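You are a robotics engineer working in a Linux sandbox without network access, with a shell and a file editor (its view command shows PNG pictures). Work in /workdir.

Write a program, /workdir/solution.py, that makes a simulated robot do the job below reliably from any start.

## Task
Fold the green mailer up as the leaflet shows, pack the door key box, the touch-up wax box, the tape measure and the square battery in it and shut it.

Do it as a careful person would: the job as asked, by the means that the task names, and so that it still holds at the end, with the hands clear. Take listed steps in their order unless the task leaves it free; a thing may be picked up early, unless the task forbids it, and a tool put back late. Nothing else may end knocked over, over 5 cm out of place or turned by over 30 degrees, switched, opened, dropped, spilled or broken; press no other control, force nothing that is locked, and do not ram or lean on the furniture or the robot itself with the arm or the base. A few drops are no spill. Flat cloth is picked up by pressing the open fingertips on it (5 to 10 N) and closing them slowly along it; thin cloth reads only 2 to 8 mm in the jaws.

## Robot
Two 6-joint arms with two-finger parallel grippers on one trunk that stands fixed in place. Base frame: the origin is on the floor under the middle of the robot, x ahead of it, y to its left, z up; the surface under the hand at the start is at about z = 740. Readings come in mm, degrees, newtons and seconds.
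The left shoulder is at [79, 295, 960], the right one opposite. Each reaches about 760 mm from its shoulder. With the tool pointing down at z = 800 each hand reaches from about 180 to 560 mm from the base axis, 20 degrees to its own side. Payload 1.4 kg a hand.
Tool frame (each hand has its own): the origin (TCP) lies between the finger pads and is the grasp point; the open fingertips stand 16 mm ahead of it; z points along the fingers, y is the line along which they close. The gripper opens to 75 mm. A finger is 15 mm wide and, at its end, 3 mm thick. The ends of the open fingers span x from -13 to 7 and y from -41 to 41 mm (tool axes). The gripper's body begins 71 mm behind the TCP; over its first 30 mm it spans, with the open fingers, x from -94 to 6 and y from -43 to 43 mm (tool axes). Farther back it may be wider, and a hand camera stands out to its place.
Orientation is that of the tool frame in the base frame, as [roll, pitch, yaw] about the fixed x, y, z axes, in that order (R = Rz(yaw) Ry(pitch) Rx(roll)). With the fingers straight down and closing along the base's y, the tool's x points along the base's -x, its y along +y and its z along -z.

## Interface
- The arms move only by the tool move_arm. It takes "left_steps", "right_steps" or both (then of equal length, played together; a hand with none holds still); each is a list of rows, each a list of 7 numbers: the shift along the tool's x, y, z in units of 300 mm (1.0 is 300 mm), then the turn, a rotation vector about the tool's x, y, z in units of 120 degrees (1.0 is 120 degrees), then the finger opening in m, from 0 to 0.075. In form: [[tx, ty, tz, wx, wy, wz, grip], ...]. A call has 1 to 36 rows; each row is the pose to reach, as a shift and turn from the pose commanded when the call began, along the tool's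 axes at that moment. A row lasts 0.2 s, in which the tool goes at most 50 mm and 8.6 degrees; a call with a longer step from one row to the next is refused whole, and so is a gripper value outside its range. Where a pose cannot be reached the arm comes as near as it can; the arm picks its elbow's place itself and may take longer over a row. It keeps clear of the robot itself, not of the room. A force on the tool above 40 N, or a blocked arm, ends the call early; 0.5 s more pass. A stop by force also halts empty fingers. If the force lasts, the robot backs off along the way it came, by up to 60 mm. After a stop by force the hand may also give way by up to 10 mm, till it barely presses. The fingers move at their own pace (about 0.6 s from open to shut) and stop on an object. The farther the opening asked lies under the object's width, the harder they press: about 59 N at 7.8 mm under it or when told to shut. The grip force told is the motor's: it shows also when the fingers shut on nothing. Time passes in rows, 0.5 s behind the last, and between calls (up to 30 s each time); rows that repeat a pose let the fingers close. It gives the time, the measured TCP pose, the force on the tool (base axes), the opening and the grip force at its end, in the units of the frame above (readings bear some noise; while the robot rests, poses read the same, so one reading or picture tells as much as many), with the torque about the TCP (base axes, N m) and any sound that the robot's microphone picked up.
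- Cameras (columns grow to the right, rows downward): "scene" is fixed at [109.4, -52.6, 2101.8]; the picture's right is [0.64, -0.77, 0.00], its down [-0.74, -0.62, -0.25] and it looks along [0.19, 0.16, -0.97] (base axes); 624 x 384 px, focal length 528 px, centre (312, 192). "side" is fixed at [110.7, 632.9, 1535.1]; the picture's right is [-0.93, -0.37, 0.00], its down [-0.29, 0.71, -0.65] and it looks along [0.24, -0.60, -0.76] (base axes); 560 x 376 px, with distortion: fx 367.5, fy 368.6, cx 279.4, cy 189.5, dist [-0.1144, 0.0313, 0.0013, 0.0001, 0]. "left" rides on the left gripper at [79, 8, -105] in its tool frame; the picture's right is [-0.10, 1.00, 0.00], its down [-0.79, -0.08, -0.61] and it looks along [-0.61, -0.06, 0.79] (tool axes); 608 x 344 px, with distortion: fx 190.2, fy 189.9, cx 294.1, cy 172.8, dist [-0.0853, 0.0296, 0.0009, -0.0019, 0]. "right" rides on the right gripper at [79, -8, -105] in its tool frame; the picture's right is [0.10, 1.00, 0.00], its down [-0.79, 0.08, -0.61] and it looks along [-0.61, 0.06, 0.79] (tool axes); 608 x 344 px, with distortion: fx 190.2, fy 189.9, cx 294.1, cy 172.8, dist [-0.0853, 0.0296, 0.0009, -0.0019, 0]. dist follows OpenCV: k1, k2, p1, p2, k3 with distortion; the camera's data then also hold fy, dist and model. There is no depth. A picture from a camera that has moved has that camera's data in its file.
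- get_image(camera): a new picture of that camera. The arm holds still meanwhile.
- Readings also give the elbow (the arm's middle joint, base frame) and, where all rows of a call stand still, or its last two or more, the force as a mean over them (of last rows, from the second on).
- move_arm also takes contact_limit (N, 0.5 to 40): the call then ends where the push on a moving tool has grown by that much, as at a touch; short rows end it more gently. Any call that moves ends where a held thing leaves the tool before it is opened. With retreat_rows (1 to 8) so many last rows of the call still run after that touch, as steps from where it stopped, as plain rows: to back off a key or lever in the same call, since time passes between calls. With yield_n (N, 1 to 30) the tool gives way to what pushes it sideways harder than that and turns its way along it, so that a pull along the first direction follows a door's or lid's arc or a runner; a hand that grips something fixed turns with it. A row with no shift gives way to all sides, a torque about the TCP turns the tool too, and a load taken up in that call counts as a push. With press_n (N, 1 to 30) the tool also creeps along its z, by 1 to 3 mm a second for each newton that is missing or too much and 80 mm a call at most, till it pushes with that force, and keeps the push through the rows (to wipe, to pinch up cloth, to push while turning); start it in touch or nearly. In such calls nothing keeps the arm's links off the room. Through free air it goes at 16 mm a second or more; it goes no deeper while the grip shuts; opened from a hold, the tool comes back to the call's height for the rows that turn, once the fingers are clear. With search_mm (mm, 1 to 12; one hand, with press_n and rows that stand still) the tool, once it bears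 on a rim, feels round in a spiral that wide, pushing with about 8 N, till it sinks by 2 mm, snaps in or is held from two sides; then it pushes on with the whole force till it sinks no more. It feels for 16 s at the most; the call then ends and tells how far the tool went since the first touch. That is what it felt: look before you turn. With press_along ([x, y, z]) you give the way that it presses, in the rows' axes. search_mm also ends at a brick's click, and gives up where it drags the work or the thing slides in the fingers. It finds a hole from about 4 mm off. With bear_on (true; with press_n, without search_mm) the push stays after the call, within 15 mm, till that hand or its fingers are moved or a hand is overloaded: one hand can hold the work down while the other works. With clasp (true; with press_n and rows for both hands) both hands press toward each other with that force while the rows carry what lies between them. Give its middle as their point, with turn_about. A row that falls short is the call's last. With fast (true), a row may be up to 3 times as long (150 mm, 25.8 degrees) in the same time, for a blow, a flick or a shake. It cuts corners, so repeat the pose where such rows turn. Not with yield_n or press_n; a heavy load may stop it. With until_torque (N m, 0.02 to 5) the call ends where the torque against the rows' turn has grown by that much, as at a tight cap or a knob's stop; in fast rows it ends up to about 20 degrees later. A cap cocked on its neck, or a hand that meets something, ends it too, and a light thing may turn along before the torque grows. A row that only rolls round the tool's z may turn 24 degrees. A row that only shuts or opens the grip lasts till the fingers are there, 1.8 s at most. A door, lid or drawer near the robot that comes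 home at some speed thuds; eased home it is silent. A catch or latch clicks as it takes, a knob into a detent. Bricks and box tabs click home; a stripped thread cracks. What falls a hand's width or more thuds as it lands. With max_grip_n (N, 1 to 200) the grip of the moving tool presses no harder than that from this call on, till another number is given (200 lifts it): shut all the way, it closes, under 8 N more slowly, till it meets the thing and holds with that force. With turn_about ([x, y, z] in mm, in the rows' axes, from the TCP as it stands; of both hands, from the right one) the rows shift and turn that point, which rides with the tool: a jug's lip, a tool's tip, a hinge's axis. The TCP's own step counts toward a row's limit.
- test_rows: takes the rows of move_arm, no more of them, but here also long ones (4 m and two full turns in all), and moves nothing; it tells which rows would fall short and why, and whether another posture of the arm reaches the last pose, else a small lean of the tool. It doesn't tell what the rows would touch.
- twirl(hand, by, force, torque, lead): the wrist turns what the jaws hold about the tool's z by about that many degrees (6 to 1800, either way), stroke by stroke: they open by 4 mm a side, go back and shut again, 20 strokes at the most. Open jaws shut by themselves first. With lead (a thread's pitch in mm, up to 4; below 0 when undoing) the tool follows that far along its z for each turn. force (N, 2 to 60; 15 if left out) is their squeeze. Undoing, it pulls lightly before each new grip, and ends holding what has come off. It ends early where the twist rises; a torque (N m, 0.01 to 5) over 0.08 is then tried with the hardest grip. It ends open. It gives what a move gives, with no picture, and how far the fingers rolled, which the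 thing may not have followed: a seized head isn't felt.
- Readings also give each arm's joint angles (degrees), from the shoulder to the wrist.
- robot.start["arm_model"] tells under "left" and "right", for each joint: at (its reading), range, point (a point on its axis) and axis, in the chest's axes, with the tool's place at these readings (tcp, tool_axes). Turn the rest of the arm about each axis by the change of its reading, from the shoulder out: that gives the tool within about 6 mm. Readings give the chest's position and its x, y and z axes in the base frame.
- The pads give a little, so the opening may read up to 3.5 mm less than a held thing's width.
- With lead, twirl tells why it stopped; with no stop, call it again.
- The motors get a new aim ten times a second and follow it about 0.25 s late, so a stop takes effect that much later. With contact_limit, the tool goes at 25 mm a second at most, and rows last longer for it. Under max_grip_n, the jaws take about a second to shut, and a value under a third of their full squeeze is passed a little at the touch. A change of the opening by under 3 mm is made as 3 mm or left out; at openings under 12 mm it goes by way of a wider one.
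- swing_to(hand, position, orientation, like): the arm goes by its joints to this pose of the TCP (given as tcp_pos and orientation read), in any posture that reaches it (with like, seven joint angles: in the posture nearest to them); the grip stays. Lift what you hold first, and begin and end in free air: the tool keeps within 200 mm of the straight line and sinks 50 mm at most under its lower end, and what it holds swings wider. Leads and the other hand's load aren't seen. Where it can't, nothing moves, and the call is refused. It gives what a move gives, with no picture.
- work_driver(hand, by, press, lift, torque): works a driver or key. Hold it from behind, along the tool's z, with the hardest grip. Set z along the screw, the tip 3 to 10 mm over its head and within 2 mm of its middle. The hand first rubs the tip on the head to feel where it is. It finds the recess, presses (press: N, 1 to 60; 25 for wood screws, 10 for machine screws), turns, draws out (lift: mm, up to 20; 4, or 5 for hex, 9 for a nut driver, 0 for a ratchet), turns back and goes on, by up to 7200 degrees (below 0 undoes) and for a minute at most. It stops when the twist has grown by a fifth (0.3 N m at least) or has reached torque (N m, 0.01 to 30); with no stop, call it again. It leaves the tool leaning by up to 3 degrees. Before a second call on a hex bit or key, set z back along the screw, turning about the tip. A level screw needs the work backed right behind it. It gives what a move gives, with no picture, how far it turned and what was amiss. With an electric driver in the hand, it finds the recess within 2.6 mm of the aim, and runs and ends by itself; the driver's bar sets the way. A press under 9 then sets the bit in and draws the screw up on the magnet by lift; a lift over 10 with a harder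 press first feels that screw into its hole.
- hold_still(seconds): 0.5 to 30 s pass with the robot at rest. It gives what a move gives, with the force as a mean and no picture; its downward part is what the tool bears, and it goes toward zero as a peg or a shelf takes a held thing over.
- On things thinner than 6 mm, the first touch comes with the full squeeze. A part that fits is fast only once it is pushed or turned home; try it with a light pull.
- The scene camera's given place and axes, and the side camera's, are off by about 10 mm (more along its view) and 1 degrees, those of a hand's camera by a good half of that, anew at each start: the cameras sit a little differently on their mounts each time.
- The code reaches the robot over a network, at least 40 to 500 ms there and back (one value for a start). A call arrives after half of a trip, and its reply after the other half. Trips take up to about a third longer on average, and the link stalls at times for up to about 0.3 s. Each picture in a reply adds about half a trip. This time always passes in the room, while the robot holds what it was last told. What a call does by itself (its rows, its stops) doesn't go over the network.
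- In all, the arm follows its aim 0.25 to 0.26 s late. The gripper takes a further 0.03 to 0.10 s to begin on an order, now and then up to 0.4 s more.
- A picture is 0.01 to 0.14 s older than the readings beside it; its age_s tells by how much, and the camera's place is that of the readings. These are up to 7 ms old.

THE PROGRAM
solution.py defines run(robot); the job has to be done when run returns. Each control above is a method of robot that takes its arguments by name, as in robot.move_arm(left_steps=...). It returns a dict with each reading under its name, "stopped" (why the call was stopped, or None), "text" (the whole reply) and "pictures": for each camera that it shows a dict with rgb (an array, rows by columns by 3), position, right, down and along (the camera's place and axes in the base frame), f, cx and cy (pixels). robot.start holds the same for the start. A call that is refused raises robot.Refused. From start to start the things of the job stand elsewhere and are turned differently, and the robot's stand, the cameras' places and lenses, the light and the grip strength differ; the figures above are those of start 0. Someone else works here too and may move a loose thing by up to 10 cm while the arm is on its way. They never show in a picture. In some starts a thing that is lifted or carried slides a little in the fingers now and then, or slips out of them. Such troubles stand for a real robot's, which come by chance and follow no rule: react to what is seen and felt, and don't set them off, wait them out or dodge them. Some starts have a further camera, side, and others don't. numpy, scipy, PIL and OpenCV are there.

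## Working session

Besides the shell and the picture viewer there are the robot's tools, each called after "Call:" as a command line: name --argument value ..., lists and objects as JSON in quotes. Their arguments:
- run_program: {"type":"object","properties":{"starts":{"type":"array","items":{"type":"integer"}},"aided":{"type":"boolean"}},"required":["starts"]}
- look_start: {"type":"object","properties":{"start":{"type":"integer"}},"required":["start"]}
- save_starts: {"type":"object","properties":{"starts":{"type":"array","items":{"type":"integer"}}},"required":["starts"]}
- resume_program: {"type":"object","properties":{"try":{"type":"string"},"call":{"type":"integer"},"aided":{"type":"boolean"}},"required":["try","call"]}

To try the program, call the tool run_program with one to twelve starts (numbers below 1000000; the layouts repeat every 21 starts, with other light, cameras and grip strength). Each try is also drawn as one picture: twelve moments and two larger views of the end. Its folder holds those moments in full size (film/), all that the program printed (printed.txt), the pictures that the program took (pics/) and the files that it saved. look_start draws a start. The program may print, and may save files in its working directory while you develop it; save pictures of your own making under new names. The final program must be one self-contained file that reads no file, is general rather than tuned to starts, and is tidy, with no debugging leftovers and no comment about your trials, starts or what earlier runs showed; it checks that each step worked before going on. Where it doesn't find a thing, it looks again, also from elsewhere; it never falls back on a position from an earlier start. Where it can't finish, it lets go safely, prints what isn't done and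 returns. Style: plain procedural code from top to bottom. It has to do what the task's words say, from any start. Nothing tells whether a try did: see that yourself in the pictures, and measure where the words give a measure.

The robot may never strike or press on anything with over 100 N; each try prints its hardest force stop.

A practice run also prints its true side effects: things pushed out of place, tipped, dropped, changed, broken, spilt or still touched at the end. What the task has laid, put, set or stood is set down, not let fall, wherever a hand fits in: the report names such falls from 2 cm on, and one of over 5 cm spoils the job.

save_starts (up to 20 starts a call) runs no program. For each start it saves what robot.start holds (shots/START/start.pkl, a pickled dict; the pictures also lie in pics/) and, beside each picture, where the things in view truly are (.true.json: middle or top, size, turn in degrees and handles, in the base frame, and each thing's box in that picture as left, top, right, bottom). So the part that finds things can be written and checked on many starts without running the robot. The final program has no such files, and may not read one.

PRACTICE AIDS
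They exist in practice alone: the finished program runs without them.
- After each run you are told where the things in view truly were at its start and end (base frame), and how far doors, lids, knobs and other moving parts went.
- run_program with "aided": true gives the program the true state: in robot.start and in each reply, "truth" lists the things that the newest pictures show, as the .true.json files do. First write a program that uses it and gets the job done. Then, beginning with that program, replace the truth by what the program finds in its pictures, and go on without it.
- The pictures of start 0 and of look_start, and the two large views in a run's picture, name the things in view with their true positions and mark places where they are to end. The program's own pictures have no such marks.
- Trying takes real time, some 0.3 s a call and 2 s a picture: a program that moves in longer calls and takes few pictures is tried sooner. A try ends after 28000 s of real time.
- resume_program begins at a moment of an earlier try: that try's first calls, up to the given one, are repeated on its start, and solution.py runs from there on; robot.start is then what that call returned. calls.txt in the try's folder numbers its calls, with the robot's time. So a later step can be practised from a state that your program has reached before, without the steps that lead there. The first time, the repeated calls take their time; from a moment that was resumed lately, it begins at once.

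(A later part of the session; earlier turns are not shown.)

```bash
cd /workdir; cat src/c_see.py
```

```text
# ---------------------------------------------------------------- pictures

def project(pic, C, points):
    """Pixels and depths of points for a camera standing at the frame C."""
    local = (np.asarray(points, float) - C[:3, 3]) @ C[:3, :3]
    depth = local[..., 2]
    x, y = local[..., 0] / np.maximum(depth, 1.0), local[..., 1] / np.maximum(depth, 1.0)
    k1, k2, p1, p2, k3 = np.zeros(5) if pic.get('dist') is None else pic['dist']
    r2 = np.minimum(x * x + y * y, 4.0)
    k = 1 + r2 * (k1 + r2 * (k2 + r2 * k3))
    x, y = x * k + 2 * p1 * x * y + p2 * (r2 + 2 * x * x), y * k + p1 * (r2 + 2 * y * y) + 2 * p2 * x * y
    pixels = np.stack([pic['f'] * x + pic['cx'], (pic.get('fy') or pic['f']) * y + pic['cy']], -1) - 0.5
    return np.clip(pixels, -5000, 5000), depth


def level_point(pic, C, pixel, height):
    """The point at this height above the table that a camera without distortion shows at the pixel."""
    ray = C[:3, :3] @ np.r_[(np.asarray(pixel) - [pic['cx'], pic['cy']]) / pic['f'], 1]
    return C[:3, 3] + ray * (TABLE + height - C[2, 3]) / ray[2]


def sample(image, pixels):
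    """The image's values at these pixels, and zero beyond its border."""
    flat = pixels.reshape(-1, 2).astype(np.float32)
    block = np.resize(flat, (len(flat) // 512 + 1, 512, 2))
    values = cv2.remap(image, block, None, cv2.INTER_LINEAR)
    return values.reshape(-1, *image.shape[2:])[:len(flat)].reshape(*pixels.shape[:-1], *image.shape[2:])


def fill(mask, pixels, value):
    cv2.fillPoly(mask, [np.round(8 * pixels).astype(np.int32)], value, shift=3)


def brighter_half(rgb):
    """A mask of the pixels that are mostly table and wall rather than floor and robot."""
    light = cv2.blur(rgb.sum(-1), (5, 5))
    return light >= np.median(light)


def brown_lines(rgb):
    """How much each pixel lies on a thin brown line, as the card's cut edges do, from 0 to 1."""
    red, green, blue = np.moveaxis(cv2.GaussianBlur(rgb, (0, 0), 0.6), -1, 0)
    lines = cv2.morphologyEx((2 * red - green - blue) / (red + green + blue + 30), cv2.MORPH_TOPHAT, np.ones((7, 7)))
    return np.clip(lines / 0.12 - 0.25, 0, 1)


def green_share(rgb):
    """How much of each pixel is green card or its cut edge, from 0 to 1."""
    red, green, blue = np.moveaxis(rgb, -1, 0)
    hue = np.minimum(green - (red + blue) / 2, 1.3 * (green - red) + 0.04 * green) / (red + green + blue + 15)
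    smooth = cv2.blur(hue, (5, 5))
    low = np.percentile(smooth[brighter_half(rgb)], 25)
    card = smooth[smooth > low + 0.06]
    high = np.median(card) if len(card) > 200 else low + 0.14
    faces = np.clip((hue - low) / (high - low), 0, 1).astype(np.float32)
    edges = np.minimum(brown_lines(rgb), cv2.dilate(faces, np.ones((5, 5))))
    return cv2.morphologyEx(np.maximum(faces, edges), cv2.MORPH_CLOSE, np.ones((3, 3)))


def photo(camera):
    reply = S['robot'].get_image(camera=camera)
    S['reply'] = {**S['reply'], **reply}
    pic = dict(reply['pictures'][camera], name=camera, arms=[bulk(hand, where(hand), width(hand)) for hand in HANDS if hand != camera])
    pic['rgb'] = np.asarray(pic['rgb'], np.float32)
    pic['green'] = green_share(pic['rgb'])
    pic['given'] = frame(aim(pic['along'], pic['right']), pic['position'])
    if camera in HANDS:
        pic.update(tool=reading(camera), joints=joints_for(camera, reading(camera)), width=width(camera))
    return pic


def posed(pic):
    """The picture with its camera's frame as now known, a mask of what the robot does not hide, and what speaks for card."""
    name, clear = pic['name'], np.ones(pic['green'].shape, np.float32)
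    if name in HANDS:
        C = true_pose(name, pic['joints'], S['error'][name]) @ S['mount'][name]
        finger = np.vstack([FINGER, [(11, 22, -68), (-40, 22, -68), (-80, 0, -50)]]) + pic['width'] / 2 * Y
        body = [(12, -45, -60), (12, 45, -60), (5, 52, -90), (-20, 52, -140), (-20, -52, -140), (5, -52, -90)]
        for shape in (finger, finger * [1, -1, 1], body):
            fill(clear, project(pic, S['mount'][name], shape)[0], 0)
    else:
        C = S.get('scene', pic['given'])
        clear -= S.get('other green', 0)
    for centres, radii in pic['arms']:
        for pixel, depth, radius in zip(*project(pic, C, centres), radii):
            if depth > 60:
                cv2.circle(clear, (int(pixel[0]), int(pixel[1])), int(pic['f'] * radius / depth), 0, -1)
    clear = cv2.erode(clear, np.ones((7, 7)), borderValue=0)
    tint = cv2.blur(pic['rgb'] + 4, (3, 3))
    tint /= tint.sum(-1, keepdims=True)
    grey = np.linalg.norm(tint - np.median(tint[brighter_half(pic['rgb']) & (pic['green'] < 0.5)], 0), axis=-1) < 0.1
    evidence = pic['green'] - grey * (1 - pic['green'])
    return dict(pic, camera=C, clear=clear, evidence=evidence * clear, brown=cv2.dilate(brown_lines(pic['rgb']), np.ones((3, 3))) * clear)


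def normals_in_picture(pixels, ahead):
    along = ahead - pixels
    return np.stack([along[:, 1], -along[:, 0]], 1) / (np.linalg.norm(along, axis=1)[:, None] + 1e-9)


def best_step(score, offsets, reach):
    """The offset and the height of each row's peak, with a slight liking for the middle."""
    k = np.clip(np.argmax(score * (1 - 0.3 * (offsets / reach) ** 2), 1), 1, len(offsets) - 2)
    before, peak, after = (score[np.arange(len(k)), k + step] for step in (-1, 0, 1))
    return offsets[k] + 0.5 * np.clip(0.5 * (before - after) / np.minimum(before - 2 * peak + after, -1e-6), -1, 1), peak


# ---------------------------------------------------------------- seeing the mailer

def silhouette(pic, C, place, folds):
    pixels = project(pic, C, folded(on_table(place), folds, RIM_POINT + CARD / 2 * Z))[0]
    mask = np.zeros(pic['green'].shape, np.float32)
    for number in range(len(PANELS)):
        fill(mask, pixels[RIM_PANEL == number], 1)
    return mask


def agreement(pics, place, folds):
    """The area in mm2 that these pictures show green where the mailer would be, less the area that they show grey."""
    return sum(np.vdot(pic['evidence'], silhouette(pic, pic['camera'], place, folds))
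               * (np.linalg.norm(pic['camera'][:3, 3] - on_table(place)[:3, 3]) / pic['f']) ** 2 for pic in pics)


def top_edge(pics, place, folds, name):
    """How clearly these pictures show a cut edge along the top of this panel."""
    rim, beyond = (folded(on_table(place), folds, RIM_POINT + CARD / 2 * Z + d) for d in (0, RIM_NORMAL))
    top = rim[(RIM_PANEL == list(PANELS).index(name)) & (beyond[:, 2] > rim[:, 2] + 0.6)]
    return sum(sample(pic['brown'], project(pic, pic['camera'], top)[0]).mean() for pic in pics if len(top))


def best_shift(pic, mask, reach):
    """How well at best the mask covers the picture's green when shifted by up to reach pixels, and by what shift."""
    left, top, wide, high = cv2.boundingRect(mask.astype(np.uint8))
    if not wide:
        return 0.0, np.zeros(2)
    field = np.pad(pic['evidence'], reach)[top:top + high + 2 * reach, left:left + wide + 2 * reach]
    _, score, _, corner = cv2.minMaxLoc(cv2.matchTemplate(field, mask[top:top + high, left:left + wide], cv2.TM_CCORR))
    return score, np.array(corner) - reach


def rough_place(scene, place, folds, turns, reach):
    """The mailer's place from the scene picture, sought within reach of this place and at these turns from it."""
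    C, found = scene['camera'], []
    middle = project(scene, C, on_table(place)[:3, 3])[0]
    for turn in turns:
        mask = silhouette(scene, C, place + turn * Z, folds)
        score, shift = best_shift(scene, mask, int(reach * scene['f'] / (C[2, 3] - TABLE)))
        found.append((score, *level_point(scene, C, middle + 0.5 + shift, 0)[:2], wrapped(place[2] + turn)))
    return np.array(max(found)[1:])


def better_place(pics, place, folds, turns, reach):
    """This place or the one that the scene picture suggests, whichever agrees better with all the pictures."""
    return max(place, rough_place(pics[0], place, folds, turns, reach), key=lambda place: agreement(pics, place, folds))


def find_edges(pic, C, place, folds, reach):
    """The rim points that stand against the background: panels, points, the edges' pixels and normals, and how many were sought."""
    box = on_table(place)
    rim = folded(box, folds, RIM_POINT)
    outward, face = (((folded(box, folds, RIM_POINT + d) - rim) * (C[:3, 3] - rim)).sum(1) > 0 for d in (RIM_NORMAL, Z))
    points = RIM_POINT + CARD * Z * (outward != face)[:, None]
    (pixels, depth), (ahead, _), (inside, _) = (project(pic, C, folded(box, folds, p)) for p in (
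        points, points + np.cross(RIM_NORMAL, Z), RIM_POINT - 2 * RIM_NORMAL + CARD / 2 * Z))
    normals = normals_in_picture(pixels, ahead)
    normals *= np.sign(((pixels - inside) * normals).sum(1))[:, None]
    mask = silhouette(pic, C, place, folds)
    inner, near, far = (sample(mask, pixels + d * normals) > 0.5 for d in (-2, 2.5, reach + 3))
    sought = inner & ~near & ~far & (depth > 20) & (sample(pic['clear'], pixels) > 0.99)
    offsets = np.arange(-reach - 3, reach + 3.01, 0.5)
    run = np.cumsum(sample(pic['green'], pixels[:, None] + offsets[:, None] * normals[:, None]), 1)
    shift, strength = best_step((2 * run[:, 6:-6] - run[:, :-12] - run[:, 12:]) / 6, offsets[6:-6] + 0.25, reach)
    found = pixels + shift[:, None] * normals
    seen = sought & (strength > 0.35) & (sample(pic['clear'], found) > 0.99)
    return RIM_PANEL[seen], points[seen], found[seen], normals[seen], sought.sum()


def fit_outline(pics, place, guess, free, place_sigma, camera_sigmas, reaches):
    """Fit the mailer's place, the free folds and the cameras to the edges in these pictures.

    Gives the place, the folds, the cameras' frames, the last camera's covariance, and how many edge points fit and were sought.
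    """
    def unpack(x):
        cameras = [nudged(pic['camera'], by) for pic, by in zip(pics, x[3 + len(free):].reshape(-1, 6))]
        return x[:3], {**guess, **dict(zip(free, x[3:]))}, cameras

    def misses(x):
        place, folds, cameras = unpack(x)
        return np.concatenate([((project(pic, C, folded(on_table(place), folds, points, numbers))[0] - found) * normals).sum(1)
                               for pic, C, (numbers, points, found, normals, _) in zip(pics, cameras, edges)])

    x = centre = np.r_[place, [guess[name] for name in free], np.zeros(6 * len(pics))]
    sigma = np.r_[[place_sigma] * 3, [3] * len(free), np.repeat(camera_sigmas, 3)]
    for reach in reaches:
        place, folds, cameras = unpack(x)
        edges = [find_edges(pic, C, place, folds, reach) for pic, C in zip(pics, cameras)]
        x, cover = solve(misses, x, centre, sigma, max(0.7, reach / 4), 2)
    return *unpack(x), cover[-6:, -6:], np.sum(np.abs(misses(x)) < 1.2), sum(edge[-1] for edge in edges)


def recognise(pics, changed, turns, reach):
    """Update the mailer's place and folds from these pictures, the scene's first, and tell whether its outline fits them."""
    folds = dict(S['folds'])
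    place = better_place(pics, S['place'], folds, turns, reach)
    loose = [] if not folds['back'] else ['lid'] if folds['right outer'] > 80 else ['front', 'back', 'lid']
    free = [name for name in FOLDS if name in (*changed, *loose)]
    cameras = [(1.0, 0.03)] + [(1.2, 0.4)] * (len(pics) - 1)

    def liking(angles):
        tried = {**folds, **angles}
        cut = sum(top_edge(pics, place, tried, name) for name in angles if name.endswith(('ear', 'front')))
        return agreement(pics, place, tried) + 1200 * cut - 3 * sum(abs(tried[name] - S['folds'][name]) for name in angles)

    for _ in range(2):
        for name in changed:
            if name == 'base':  # either the base or the back wall lies flat
                choices = [dict(base=tip, back=back, front=front) for back in range(5, 86, 10) for tip in (0, back) for front in range(10, 86, 15)]
            else:
                choices = [{name: angle} for angle in range(-20, 131, 5)]
            folds.update(max(choices, key=liking))
        place = better_place(pics, place, folds, range(-4, 5, 2), 25)
        place, folds, _, _, hits, sought = fit_outline(pics, place, folds, free, 10, cameras, (7, 5, 3, 2))
    if hits > max(40, 0.5 * sought):
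        S['place'], S['folds'] = place, dict(folds, base=folds['base'] * (folds['base'] > 5))
    return hits > max(40, 0.5 * sought)


def survey(*changed):
    """Look at the mailer with the scene camera and the free hands' cameras, and note its place and the changed folds."""
    free_hands = [hand for hand in HANDS if hand not in (S['holder'], S['carrying'])]
    for aside in (0, 90):
        stand_back(*free_hands)
        if aside:
            drive({hand: [shifted(lookout(hand), [-20, aside * side_of(hand), -40])] for hand in free_hands}, rest=1)
        S['pictures'] = [posed(photo(camera)) for camera in ('scene', *free_hands)]
        if recognise(S['pictures'], changed, range(-24, 25, 4), 130) or recognise(S['pictures'], FOLDS, range(-180, 180, 5), 300):
            return
    raise RuntimeError('the mailer is not to be made out')


def glance(*changed):
    """Note the mailer's place and the changed folds with the hands where they are, and tell whether it could be made out."""
    return recognise([posed(photo(camera)) for camera in ('scene', *HANDS)], changed, range(-24, 25, 4), 130)


def expect_in_place():
    """Make sure with the scene camera that the mailer still lies where it was last seen."""
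    scene = posed(photo('scene'))
    place = rough_place(scene, S['place'], S['folds'], range(-24, 25, 4), 130)
    gain = agreement([scene], place, S['folds']) - max(0, agreement([scene], S['place'], S['folds']))
    expect(gain < 2000 or np.linalg.norm(wrapped(place - S['place'])) < 9, 'the mailer has been moved')


# ---------------------------------------------------------------- calibration

def fit_mount(hand, pics):
    """Find how the hand's camera sits, from the outlines of the open fingers in its pictures."""
    pic, given = pics[0], inv(pics[0]['tool']) @ pics[0]['given']
    points, ahead = [], []
    for a, b, count in zip(FINGER, FINGER[1:], (8, 6, 1, 1, 7, 9, 5)):
        for side in (1, -1):
            for share in (np.arange(count) + 0.5) / count * 0.8 + 0.1:
                points.append((a + share * (b - a) + 37.5 * Y) * [1, side, 1])
                ahead.append(points[-1] + side * unit(b - a) * [1, side, 1])
    rgb = cv2.GaussianBlur(np.mean([p['rgb'] for p in pics], 0), (0, 0), 0.7)
    light = rgb[..., 1] + 1.5 * np.maximum(0, rgb[..., 1] - (rgb[..., 0] + rgb[..., 2]) / 2)

    def outline(x):
        pixels = project(pic, nudged(given, x), points)[0]
        return pixels, normals_in_picture(pixels, project(pic, nudged(given, x), ahead)[0])

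    def contrast(x):
        pixels, normals = outline(x)
        outside, inside = sample(light, pixels + 3 * normals), sample(light, pixels - 3 * normals)
        return np.minimum((outside - inside) / (outside + inside + 10), 0.25).mean()

    x = max((np.array([a, b, c, 0, 0, 0.0]) for a in range(-15, 16, 3) for b in range(-9, 10, 3) for c in range(-18, 19, 3)), key=contrast)
    for reach in (5, 3, 2, 2):
        pixels, normals = outline(x)
        offsets = np.arange(-reach - 1, reach + 1.01, 0.5)
        profile = sample(light, pixels[:, None] + offsets[:, None] * normals[:, None])
        found = pixels + best_step(profile[:, 4:] - profile[:, :-4], offsets[2:-2], 10 * reach)[0][:, None] * normals
        x, _ = solve(lambda x: ((outline(x)[0] - found) * normals).sum(1), x, 0, [10] * 3 + [0.6] * 3, max(0.4, reach / 5), 4)
    S['mount'][hand] = nudged(given, x)


def sight_blank(pic):
    """Where the hand's camera stood in the flat blank's frame, and the weight of that sighting; None if the outline does not fit."""
    pic = posed(pic)
    across_px, down_px = best_shift(pic, silhouette(pic, pic['camera'], S['place'], {}), 30)[1]
    pic['camera'] = pic['camera'] @ frame(rot([down_px, -across_px, 0], np.degrees(0.8 / pic['f'])), np.zeros(3))
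    _, _, (C,), cover, hits, sought = fit_outline([pic], S['place'], {}, [], 0.001, [30, 8], (16, 10, 6, 4, 3, 3))
    if hits < max(50, 0.5 * sought):
        return None
    lever = np.eye(6)
    lever[:3, 3:] = np.radians(np.cross(np.eye(3), C[:3, 3] - (C @ inv(S['mount'][pic['name']]))[:3, 3])).T
    noise = 4 * cover + lever @ np.diag([0.8] * 3 + [0.2] * 3) ** 2 @ lever.T
    return pic, inv(on_table(S['place'])) @ C, np.linalg.inv(np.linalg.cholesky(noise))


def fit_arms(sightings):
    """Fit the errors of both arms and the blank's place to the sightings."""
    def unpack(x):
        return dict(zip(HANDS, x[3:].reshape(2, -1)))

    def residuals(x):
        misses = []
        for pic, C, weight in sightings:
            hand, seen = pic['name'], on_table(x[:3]) @ C
            reckoned = true_pose(hand, pic['joints'], unpack(x)[hand]) @ S['mount'][hand]
            misses.append(weight @ np.r_[reckoned[:3, 3] - seen[:3, 3], turn_of(reckoned @ inv(seen))])
        return np.concatenate(misses)

    x = np.r_[S['place'], S['error']['left'], S['error']['right']]
    x, _ = solve(residuals, x, np.r_[S['place'], 0 * x[3:]], np.r_[[100] * 3, ERROR_SIGMA, ERROR_SIGMA], 1.5, 4)
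    S['place'], S['error'] = x[:3], unpack(x)


def study_poses(hand):
    """Poses over the flat blank, like those that the hand will work in."""
    s = side_of(hand)
    courses = (((400, 110, 870), (0, 0, -1), (-1, 0, 0)), ((400, 150, 830), (0.1, -1.2, -1), (-1, 0, 0)),
               ((390, 130, 850), (0.15, -0.6, -1), (-0.5, -1, 0)), ((400, 30, 850), (0.5, 0, -1), (-1, 0, 0)),
               ((390, -10, 840), (0, -0.25, -1), (-1, 0.4, 0)), ((360, 60, 830), (0, -0.7, -1), (0, 1, 0)))
    return [lookout(hand)] + [frame(aim(np.multiply(z, [1, s, 1]), np.multiply(x, [1, s, 1])), np.multiply(p, [1, s, 1])) for p, z, x in courses]


def find_blank(scene):
    place = rough_place(scene, np.array([400.0, 0, 0]), {}, range(-180, 180, 5), 300)
    place, _, _, _, hits, sought = fit_outline([scene], rough_place(scene, place, {}, range(-6, 7), 30), {}, [], 10, [(0.01, 0.01)], (5, 3, 2))
    expect(hits > max(40, 0.3 * sought), 'the flat mailer is not to be seen')
    return place


def calibrate():
    """Use the flat blank as a target to learn how the cameras sit and how far the arms' readings are off."""
    stand_back(*HANDS)
    S['place'] = first = find_blank(posed(photo('scene')))
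    sightings = []
    for hand in HANDS:
        pics = []
        for T in study_poses(hand):
            move(hand, *by_joints(hand, T), grip=75, step=42, turn=7.5, rest=1)
            pics.append(photo(hand))
        stand_back(hand)
        fit_mount(hand, pics)
        for some in (pics[:2], pics[2:]):
            sightings += [sighting for sighting in map(sight_blank, some) if sighting]
            expect(sightings, "the hands' cameras do not make the flat mailer out")
            fit_arms(sightings)
    S['goal'] = {hand: where(hand) for hand in HANDS}
    scene = posed(photo('scene'))
    last = find_blank(scene)
    expect(np.linalg.norm(wrapped(last - first)) < 4, 'the mailer was moved while it was being measured')
    expect(len(sightings) >= 9, "the hands' cameras do not make the flat mailer out")
    scene['camera'] = on_table(S['place']) @ inv(on_table(last)) @ scene['camera']
    S['scene'] = fit_outline([scene], S['place'], {}, [], 0.001, [(10, 0.5)], (3, 2, 2))[2][0]
    blank = cv2.dilate(silhouette(scene, S['scene'], S['place'], {}), np.ones((15, 15)))
    S['other green'] = (cv2.blur(scene['green'], (7, 7)) > 0.6) & (blank == 0)
```

```bash
cd /workdir; cat src/c_things.py; cat dev/hooks.py dev/build.py dev/sub.py; cat tmp/c1.py
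```

```text
# ---------------------------------------------------------------- seeing the things

THICK = 17.0
SIZE = {'door key box': (65, 40), 'touch-up wax box': (70, 28), 'tape measure': (44, 44), 'square battery': (48, 26)}
HUE = {'touch-up wax box': (1, 0), 'tape measure': (0.2, 1), 'square battery': (-0.6, -0.8)}  # red over green, green over blue
CLEAR = {'door key box': 0.4, 'touch-up wax box': 0.22, 'tape measure': 0.2, 'square battery': 0.12}  # least contrast of the outline


def table_points(height):
    """Points 5 mm apart all over the table's reachable part."""
    return np.stack(np.meshgrid(np.arange(150, 731, 5), np.arange(-520, 521, 5), TABLE + height), -1)[:, :, 0]


def likeness(pic, name):
    """How much each pixel looks like this thing: the key box is white, the others go by their hue."""
    light = np.log(cv2.GaussianBlur(pic['rgb'], (0, 0), 0.6) + 12)
    pixels = project(pic, pic['camera'], table_points(0)[20:-20, 20:-25])[0]
    bare = (sample(pic['clear'], pixels) > 0.9) & (sample(pic['green'], pixels) < 0.3)
    light -= np.median(sample(light, pixels)[bare], 0) if bare.any() else np.median(light, (0, 1))
    hue = light[..., :2] - light[..., 1:]
    if name in HUE:
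        a, b = unit(HUE[name])
        return (hue @ [a, b] - np.abs(hue @ [-b, a])) / 0.6
    white, size = light.min(-1), int(180 * pic['f'] / (pic['camera'][2, 3] - TABLE))
    grey = pic['clear'] * (np.linalg.norm(hue, axis=-1) < 0.25)
    table = grey * (white > -0.6)
    around = cv2.blur(white * table, (size, size)) / (cv2.blur(table, (size, size)) + 1e-3)
    shade = cv2.erode(silhouette(pic, pic['camera'], S['place'], S['folds']), np.ones((5, 5)))
    return grey * (white - around + shade) / 0.35


def stand_out(pic, like, name, places):
    """How clearly the thing's outline shows on all four sides at each of these places."""
    sides = []
    for quarter in range(4):
        half, span = np.roll(SIZE[name], quarter) / 2
        out = np.stack([cos(places[:, 2] + 90 * quarter), sin(places[:, 2] + 90 * quarter), 0 * places[:, 2]], 1)
        middle = places * [1, 1, 0] + TABLE * Z + half * out
        edge = middle[:, None] + np.linspace(-0.85, 0.85, 7)[:, None] * span * np.cross(Z, out)[:, None]
        comb = edge[:, :, None] + np.array([-4, -2.5, -1, 1, 2.5, 4])[:, None] * out[:, None, None]
        steps = []
        for height in (THICK, 0):
            pixels = project(pic, pic['camera'], comb + height * Z)[0]
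            steps.append((sample(like, pixels) @ [1, 1, 1, -1, -1, -1] * sample(pic['clear'], pixels).min(2)).mean(1) / 3)
        facing = ((pic['camera'][:3, 3] - middle) * out).sum(1) > 0
        sides.append(np.where(facing, steps[1] if name in HUE else np.maximum(*steps), steps[0]))
    return np.prod(np.maximum(sides, 0.002), 0) ** 0.25


def spot_thing(pic, name, gain, near=None):
    """The thing's likeliest place in this picture, anywhere or within 60 mm of a place, and how clearly it shows there (over 1 is clear)."""
    like, points = np.clip(gain * likeness(pic, name), 0, 1).astype(np.float32), table_points(THICK)
    pixels = project(pic, pic['camera'], points)[0]
    above = cv2.GaussianBlur(sample(like * pic['clear'], pixels), (0, 0), 1.6)
    around = np.sort([np.roll(above, (round(11 * cos(a)), round(11 * sin(a))), (0, 1)) for a in range(0, 360, 30)], 0)
    blobs = above - around[-2]
    blobs[((points - pic['camera'][:3, 3]) ** 2).sum(-1) > 4.2 * pic['f'] * (pic['camera'][2, 3] - TABLE)] = 0
    if near is not None:
        blobs[np.linalg.norm(points[..., :2] - near[:2], axis=-1) > 60] = 0
    peaks = (blobs == cv2.dilate(blobs, np.ones((5, 5)))) & (blobs > 0.01)
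    best = 0.0, None
    for place in [*points[peaks][np.argsort(-blobs[peaks])[:5]] * [1, 1, 0], *[near] * (near is not None)]:
        for shift, turn, count in ((10, 90, 7), (6, 45, 9), (3, 6, 2), (1, 3, 3)):
            places = place + np.stack(np.meshgrid(*[np.linspace(-shift, shift, 7)] * 2, np.linspace(-turn, turn, 2 * count + 1)), -1).reshape(-1, 3)
            scores = stand_out(pic, like, name, places)
            place = places[np.argmax(scores)]
        if scores.max() / CLEAR[name] > best[0]:
            best = scores.max() / CLEAR[name], place
    return best


def search_poses(hand):
    """Poses from which the hand's camera sees the inner, the outer and the nearest parts of its side of the table."""
    s = side_of(hand)
    sideways = aim(-Z, s * Y)
    return [upright(hand, [370, 50 * s, 925], 10), frame(sideways, [390, max(420 * s, WALL + 110), 930]), frame(sideways, [390, 220 * s, 960])]


def note_things(pics, names, gain=1):
    """Note the places of those of these things that the pictures show clearly, and give the names of the others."""
    for name in names:
        clearness, place = max((spot_thing(pic, name, gain) for pic in pics), key=lambda found: found[0])
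        S['things'].pop(name, None)
        if clearness > 1:
            S['things'][name] = place
    return [name for name in names if name not in S['things']]


def find_things(*names):
    """Find these things in the latest pictures, else by looking from elsewhere, else by their fainter signs in all of these."""
    pics = list(S['pictures'])
    missing = note_things(pics, names)
    for hand in HANDS:
        for T in search_poses(hand):
            if missing:
                travel(hand, T, grip=75)
                move(hand)
                pics += [posed(photo('scene')), posed(photo(hand))]
                missing = note_things(pics[-2:], missing)
        stand_back(hand)
    for gain in (2, 4):
        missing = note_things(pics, missing, gain)
    expect(not missing, f"the {' and the '.join(missing)} could not be seen")




# ================================================================ dev hooks
import pickle, copy, base64, zlib, inspect, time, traceback
np.set_printoptions(precision=1, suppress=True, linewidth=220)
DEV = {'n': 0, 'skip': None, 'ck': {}, 'shots': 0, 'truth': {}, 'depth': 0}
TRUTH_NAME = {'front wall': 'front', 'back wall': 'back', 'lid': 'lid', 'tuck flap': 'tuck'}
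for _s in HANDS:
    TRUTH_NAME.update({_s + ' front ear': _s + ' front ear', _s + ' back ear': _s + ' back ear', _s + ' lid wing': _s + ' wing',
                       _s + ' outer wall': _s + ' outer', _s + ' wall top': _s + ' top', _s + ' inner wall': _s + ' inner'})
def note(*a):
    with open('log.txt', 'a') as f: print(*a, file=f)
def short(n): return 'Tip' if n == 'base' else ''.join(w[0] for w in n.split()).upper() if ' ' in n else n[0].upper() + n[1]
class Counter:
    def __init__(s, robot): s.robot, s.start, s.Refused = robot, robot.start, robot.Refused
    def __getattr__(s, name):
        def f(**k):
            DEV['n'] += 1
            r = getattr(s.robot, name)(**k)
            take_truth(r)
            return r
        return f
def take_truth(r):
    if 'truth' not in r: return
    DEV['raw'] = r['truth']; DEV['fresh'] = set()
    for t in r['truth']:
        n = t['name']
        if n == 'green mailer' or n in SIZE: DEV['truth'][n] = np.array([*t['centre'][:2], t['yaw'], t['centre'][2], t.get('tilt', 0)]); DEV['fresh'].add(n)
        if n == 'green mailer': DEV['truth']['base'] = t.get('tilt', 0); DEV['fresh'].add('base')
        elif 'now' in t and n[13:] in TRUTH_NAME: DEV['truth'][TRUTH_NAME[n[13:]]] = t['now']; DEV['fresh'].add(TRUTH_NAME[n[13:]])
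def mapped(name='green mailer'):
    if name not in DEV['truth']: return None
    T = DEV.get('map', np.eye(4)) @ on_table(DEV['truth'][name][:3])
    return np.r_[T[:2, 3], np.degrees(np.arctan2(T[1, 0], T[0, 0]))]
def ints(v): return '(' + ','.join('%d' % round(x) for x in v) + ')'
def truth_line():
    if 'green mailer' not in DEV['truth']: return ''
    b = DEV['truth']['green mailer']
    return 'box%s%s ' % (ints(mapped()), '^%d/%d' % (b[3] - 741, b[4]) if b[3] > 743 or b[4] > 2 else '') + ' '.join('%s=%.0f' % (short(n), DEV['truth'][n]) for n in FOLDS[1:] if n in DEV['fresh'] and abs(DEV['truth'][n]) > 2.5)
_play = play
def play(paths, grips, **options):
    DEV['depth'] += 1
    try: _play(paths, grips, **options)
    finally:
        DEV['depth'] -= 1
        r = S['reply']; f = sys._getframe(1)
        while f.f_code.co_name in ('play', 'drive', 'move', 'travel', '<listcomp>', '<dictcomp>'): f = f.f_back
        if r['stopped'] or 'short by' in r['text'] or not DEV['depth']:
            B = on_table(S['place']) if 'place' in S else np.eye(4)
            note('  %d t%.0f %s:%d' % (DEV['n'], r['clock'], f.f_code.co_name, f.f_lineno - f.f_code.co_firstlineno),
                 *['%s%s w%.0f%s F%s' % (h[0], ints(apply(inv(B) @ where(h), TIP)), width(h), '/%.0f' % r[h + '_grasp_force'] if 2 < r[h + '_grasp_force'] < 30 else '', ints(np.array(r[h + '_ft_force']) @ B[:3, :3])) for h in HANDS if h in paths or f.f_code.co_name in ('overfold_long_walls', 'bend_over')], truth_line(),
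                 *['STOP ' + r['stopped'][:90]] * 1 if r['stopped'] else [], *re.findall(r'heard[^\n]*', r['text'])[:1],
                 *['SHORT ' + x[-90:] for x in re.findall(r'.{0,70}short by.{0,25}', r['text'].replace(' (1 is at the shoulder)', ''))[:1]])
import sys
def light_state(): return copy.deepcopy({k: v for k, v in S.items() if k not in ('robot', 'reply', 'pictures')})
_photo = photo
def photo(camera):
    pic = _photo(camera)
    DEV.setdefault('photos', []).append(dict({k: v for k, v in pic.items() if k != 'green'}, rgb=pic['rgb'].astype(np.uint8)))
    return pic
def dump(kind, **more):
    DEV['shots'] += 1
    pickle.dump(dict(more, kind=kind, n=DEV['n'], pics=DEV.get('photos', []), truth=copy.deepcopy(DEV['truth']), fresh=set(DEV.get('fresh', ())), map=DEV.get('map'), after=light_state()), open('%s_%04d.pkl' % (kind, DEV['n']), 'wb'))
    DEV['photos'] = []
_calibrate = calibrate
def calibrate():
    t0 = time.process_time()
    try: _calibrate()
    finally: dump('cal')
    if 'green mailer' in DEV['truth']: DEV['map'] = on_table(S['place']) @ inv(on_table(DEV['truth']['green mailer'][:3]))
    note('CAL', S['place'], DEV['truth'].get('green mailer'), S['error'], 'cpu %.0f' % (time.process_time() - t0))
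_survey = survey
def survey(*changed, **k):
    if DEV['skip']: return
    before, t0 = light_state(), time.process_time(); DEV['photos'] = []
    try: _survey(*changed, **k)
    except RuntimeError as e:
        note('SURVEY FAILED', e)
        if not OVERRIDE: raise
    finally: dump('survey', before=before, changed=changed)
    tr = DEV['truth']
    note('SURVEY', DEV['n'], ints(S['place']), 'err', wrapped(S['place'] - mapped()) if tr else '', ' '.join('%s=%.0f%s' % (short(n), S['folds'][n], '/%.0f' % tr[n] if n in DEV.get('fresh', ()) else '') for n in FOLDS if max(abs(S['folds'][n]), abs(tr.get(n, 0))) > 4), 'cpu %.1f' % (time.process_time() - t0))
    if OVERRIDE and tr:
        if np.abs(wrapped(S['place'] - mapped())).max() > 5: S['place'] = mapped(); note('OVERRIDE place')
        for n in FOLDS:
            if n in DEV['fresh'] and abs(S['folds'][n] - tr[n]) > 12: S['folds'][n] = tr[n]; note('OVERRIDE', n)
_glance = glance
def glance(*changed):
    before = light_state(); DEV['photos'] = []
    try: return _glance(*changed)
    finally:
        dump('glance', before=before, changed=changed); tr = DEV['truth']
        note('GLANCE', DEV['n'], ints(S['place']), 'err', wrapped(S['place'] - mapped()) if tr else '', ' '.join('%s=%.0f/%.0f' % (short(n), S['folds'][n], tr.get(n, 0)) for n in changed))
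_find_things = find_things
def find_things(*names):
    if DEV['skip']: return
    try: _find_things(*names)
    except RuntimeError as e:
        note('FIND FAILED', e)
        if not OVERRIDE: raise
    finally:
        if DEV.get('photos'): dump('find', names=names)
    for n in names:
        p, t = S['things'].get(n), mapped(n)
        note('THING', n, p, 'true', t, DEV['truth'][n][3:] if t is not None else '', 'in box', place_in_box(n) if p is not None else '')
        if OVERRIDE and t is not None and (p is None or np.linalg.norm(p[:2] - t[:2]) > 12): S['things'][n] = t; note('OVERRIDE', n)
_spot = spot_thing
def spot_thing(pic, name, gain, near=None):
    c, p = _spot(pic, name, gain, near)
    if near is not None:
        note('   SPOT', name, '%.1f' % c, p, 'true', mapped(name)); dump('spot', name=name, near=near)
    return c, p
_hold, _measure_up, _attempt = hold, measure_up, attempt
def hold(*a):
    if not DEV['skip']: _hold(*a)
def measure_up():
    if 'SAVED' in globals():
        DEV['skip'], DEV['n'], st, DEV['map'], DEV['truth'] = pickle.loads(zlib.decompress(base64.b64decode(SAVED)))
        st['folds'].setdefault('base', 0.0); S.update(st); take_truth(S['reply']); DEV['saved'] = copy.deepcopy(st); S['things'].update({n: np.zeros(3) for n in SIZE if n not in S['things']})
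    else: _measure_up()
def attempt(what, *a, **k):
    if DEV['skip']:
        if what != DEV['skip']: return
        DEV['skip'] = None; S.update(DEV['saved'])
        S['pictures'] = [posed(photo(c)) for c in ('scene', *[h for h in HANDS if h != S['holder']])]
    else:
        DEV['ck'][what] = (what, DEV['n'], light_state(), DEV.get('map'), copy.deepcopy(DEV['truth'])); pickle.dump(DEV['ck'], open('ckpt.pkl', 'wb'))
    note('ATTEMPT', what, 'call', DEV['n'], 't%.0f' % S['reply']['clock'])
    if STOP and what.startswith(STOP): raise KeyboardInterrupt
    _attempt(what, *a, **k)
_print = print
def print(*a, **k):
    if 'file' not in k: note('PRINT', *a)
    _print(*a, **k)
_run = run
def run(robot):
    take_truth(robot.start)
    try: _run(Counter(robot))
    except KeyboardInterrupt: note('STOPPED')
    except Exception: note(traceback.format_exc()); raise
    note('END t%.0f calls %d' % (S['reply']['clock'], DEV['n']))
_in_place = expect_in_place
def expect_in_place():
    DEV['photos'] = []
    try: _in_place()
    finally: dump('check')
_drive = drive
def drive(paths, grips=None, step=25.0, turn=5.0, rest=0, **options):
    f = sys._getframe(1)
    while f.f_code.co_name in ('move', 'travel'): f = f.f_back
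    n = max(map(len, paths.values()))
    if f.f_code.co_name in SPLIT and step < 10 and n > 3:
        for k in range(0, n, 2): _drive({h: p[k:k + 2] for h, p in paths.items()}, grips, step, turn, rest * (k + 2 >= n), **options)
    else: _drive(paths, grips, step, turn, rest, **options)
# python3 dev/build.py [dev] [override] [stop=TEXT] [run=045_start11 at=TEXT] [extra=file]
import sys, pickle, base64, zlib, glob, py_compile
opt = dict((a.split('=', 1) + [1])[:2] for a in sys.argv[1:])
src = '\n\n\n'.join(open('/workdir/src/%s.py' % f).read().strip('\n') for f in 'a_core b_model c_see c_things d_fold e_pack f_run'.split()) + '\n'
if 'extra' in opt: src += open(opt['extra']).read()
if opt:
    src += '\nOVERRIDE, STOP, SPLIT = %r, %r, %r\n' % ('override' in opt, opt.get('stop'), opt.get('split', '').split(',')) + open('/workdir/dev/hooks.py').read()
if 'run' in opt:
    d = glob.glob('/workdir/runs/%s*' % opt['run'])[0]
    ck = pickle.load(open(d + '/ckpt.pkl', 'rb'))
    st = [v for k, v in ck.items() if opt['at'] in k][0]
    src += '\nSAVED = %r\n' % base64.b64encode(zlib.compress(pickle.dumps(st)))
    print('resume', d.split('/')[-1], 'call', st[1], st[0])
open('/workdir/solution.py', 'w').write(src)
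py_compile.compile('/workdir/solution.py', doraise=True)
print(len(src.splitlines()), 'lines')
def sub(p, *pairs):
    p = '/workdir/src/%s.py' % p if '/' not in p else p
    s = open(p).read()
    for a, b in zip(pairs[::2], pairs[1::2]):
        assert s.count(a) == 1, (p, a, s.count(a))
        s = s.replace(a, b)
    open(p, 'w').write(s)
SRC='a_core b_model d_fold'
exec(open('/workdir/dev/chk.py').read())
def st(f,*a):
    print(f.__name__,*a); f(*a)
def back(): stand_back(*[h for h in HANDS if h!=S['holder']])
for h,yaw,y in (('right',0,-45),('left',180,45)):
    S['folds']=dict.fromkeys(FOLDS,0.); S['place']=np.array([360,y,yaw*1.])
    st(lift_front_edge,h); S['folds']['front']=16; st(crease_long_walls,h,np.array([379,y,yaw*1.])); back(); st(overfold_long_walls,h); back(); st(turn_mailer,other(h)); back()
if len(sys.argv)>1: sys.exit()
st(take_front,'right',83); st(fold_ear,'left','back'); st(fold_ear,'left','front'); back(); release_front(); back()
st(take_front,'left',83); st(fold_ear,'right','back'); st(fold_ear,'right','front'); back(); S['folds']['back']=68
travel('right',from_side('right',200,-5,110,50))
for f in right_back_wall,get_under_flap,crease_wall_top,right_back_wall,roll_side_wall,seat_side_wall,press_side_wall: st(f,'right')
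back(); release_front(); back(); st(take_front,'right',90); travel('left',from_side('left',200,-5,110,50))
for f in get_under_flap,crease_wall_top,roll_side_wall,seat_side_wall,press_side_wall: st(f,'left')
back(); st(crease_tuck,'left'); back(); st(fold_wing,'left'); back(); release_front(); back(); st(take_front,'left',90); st(fold_wing,'right'); back(); release_front(); back(); st(shut_lid,'right'); back()
print(S['time'])
```

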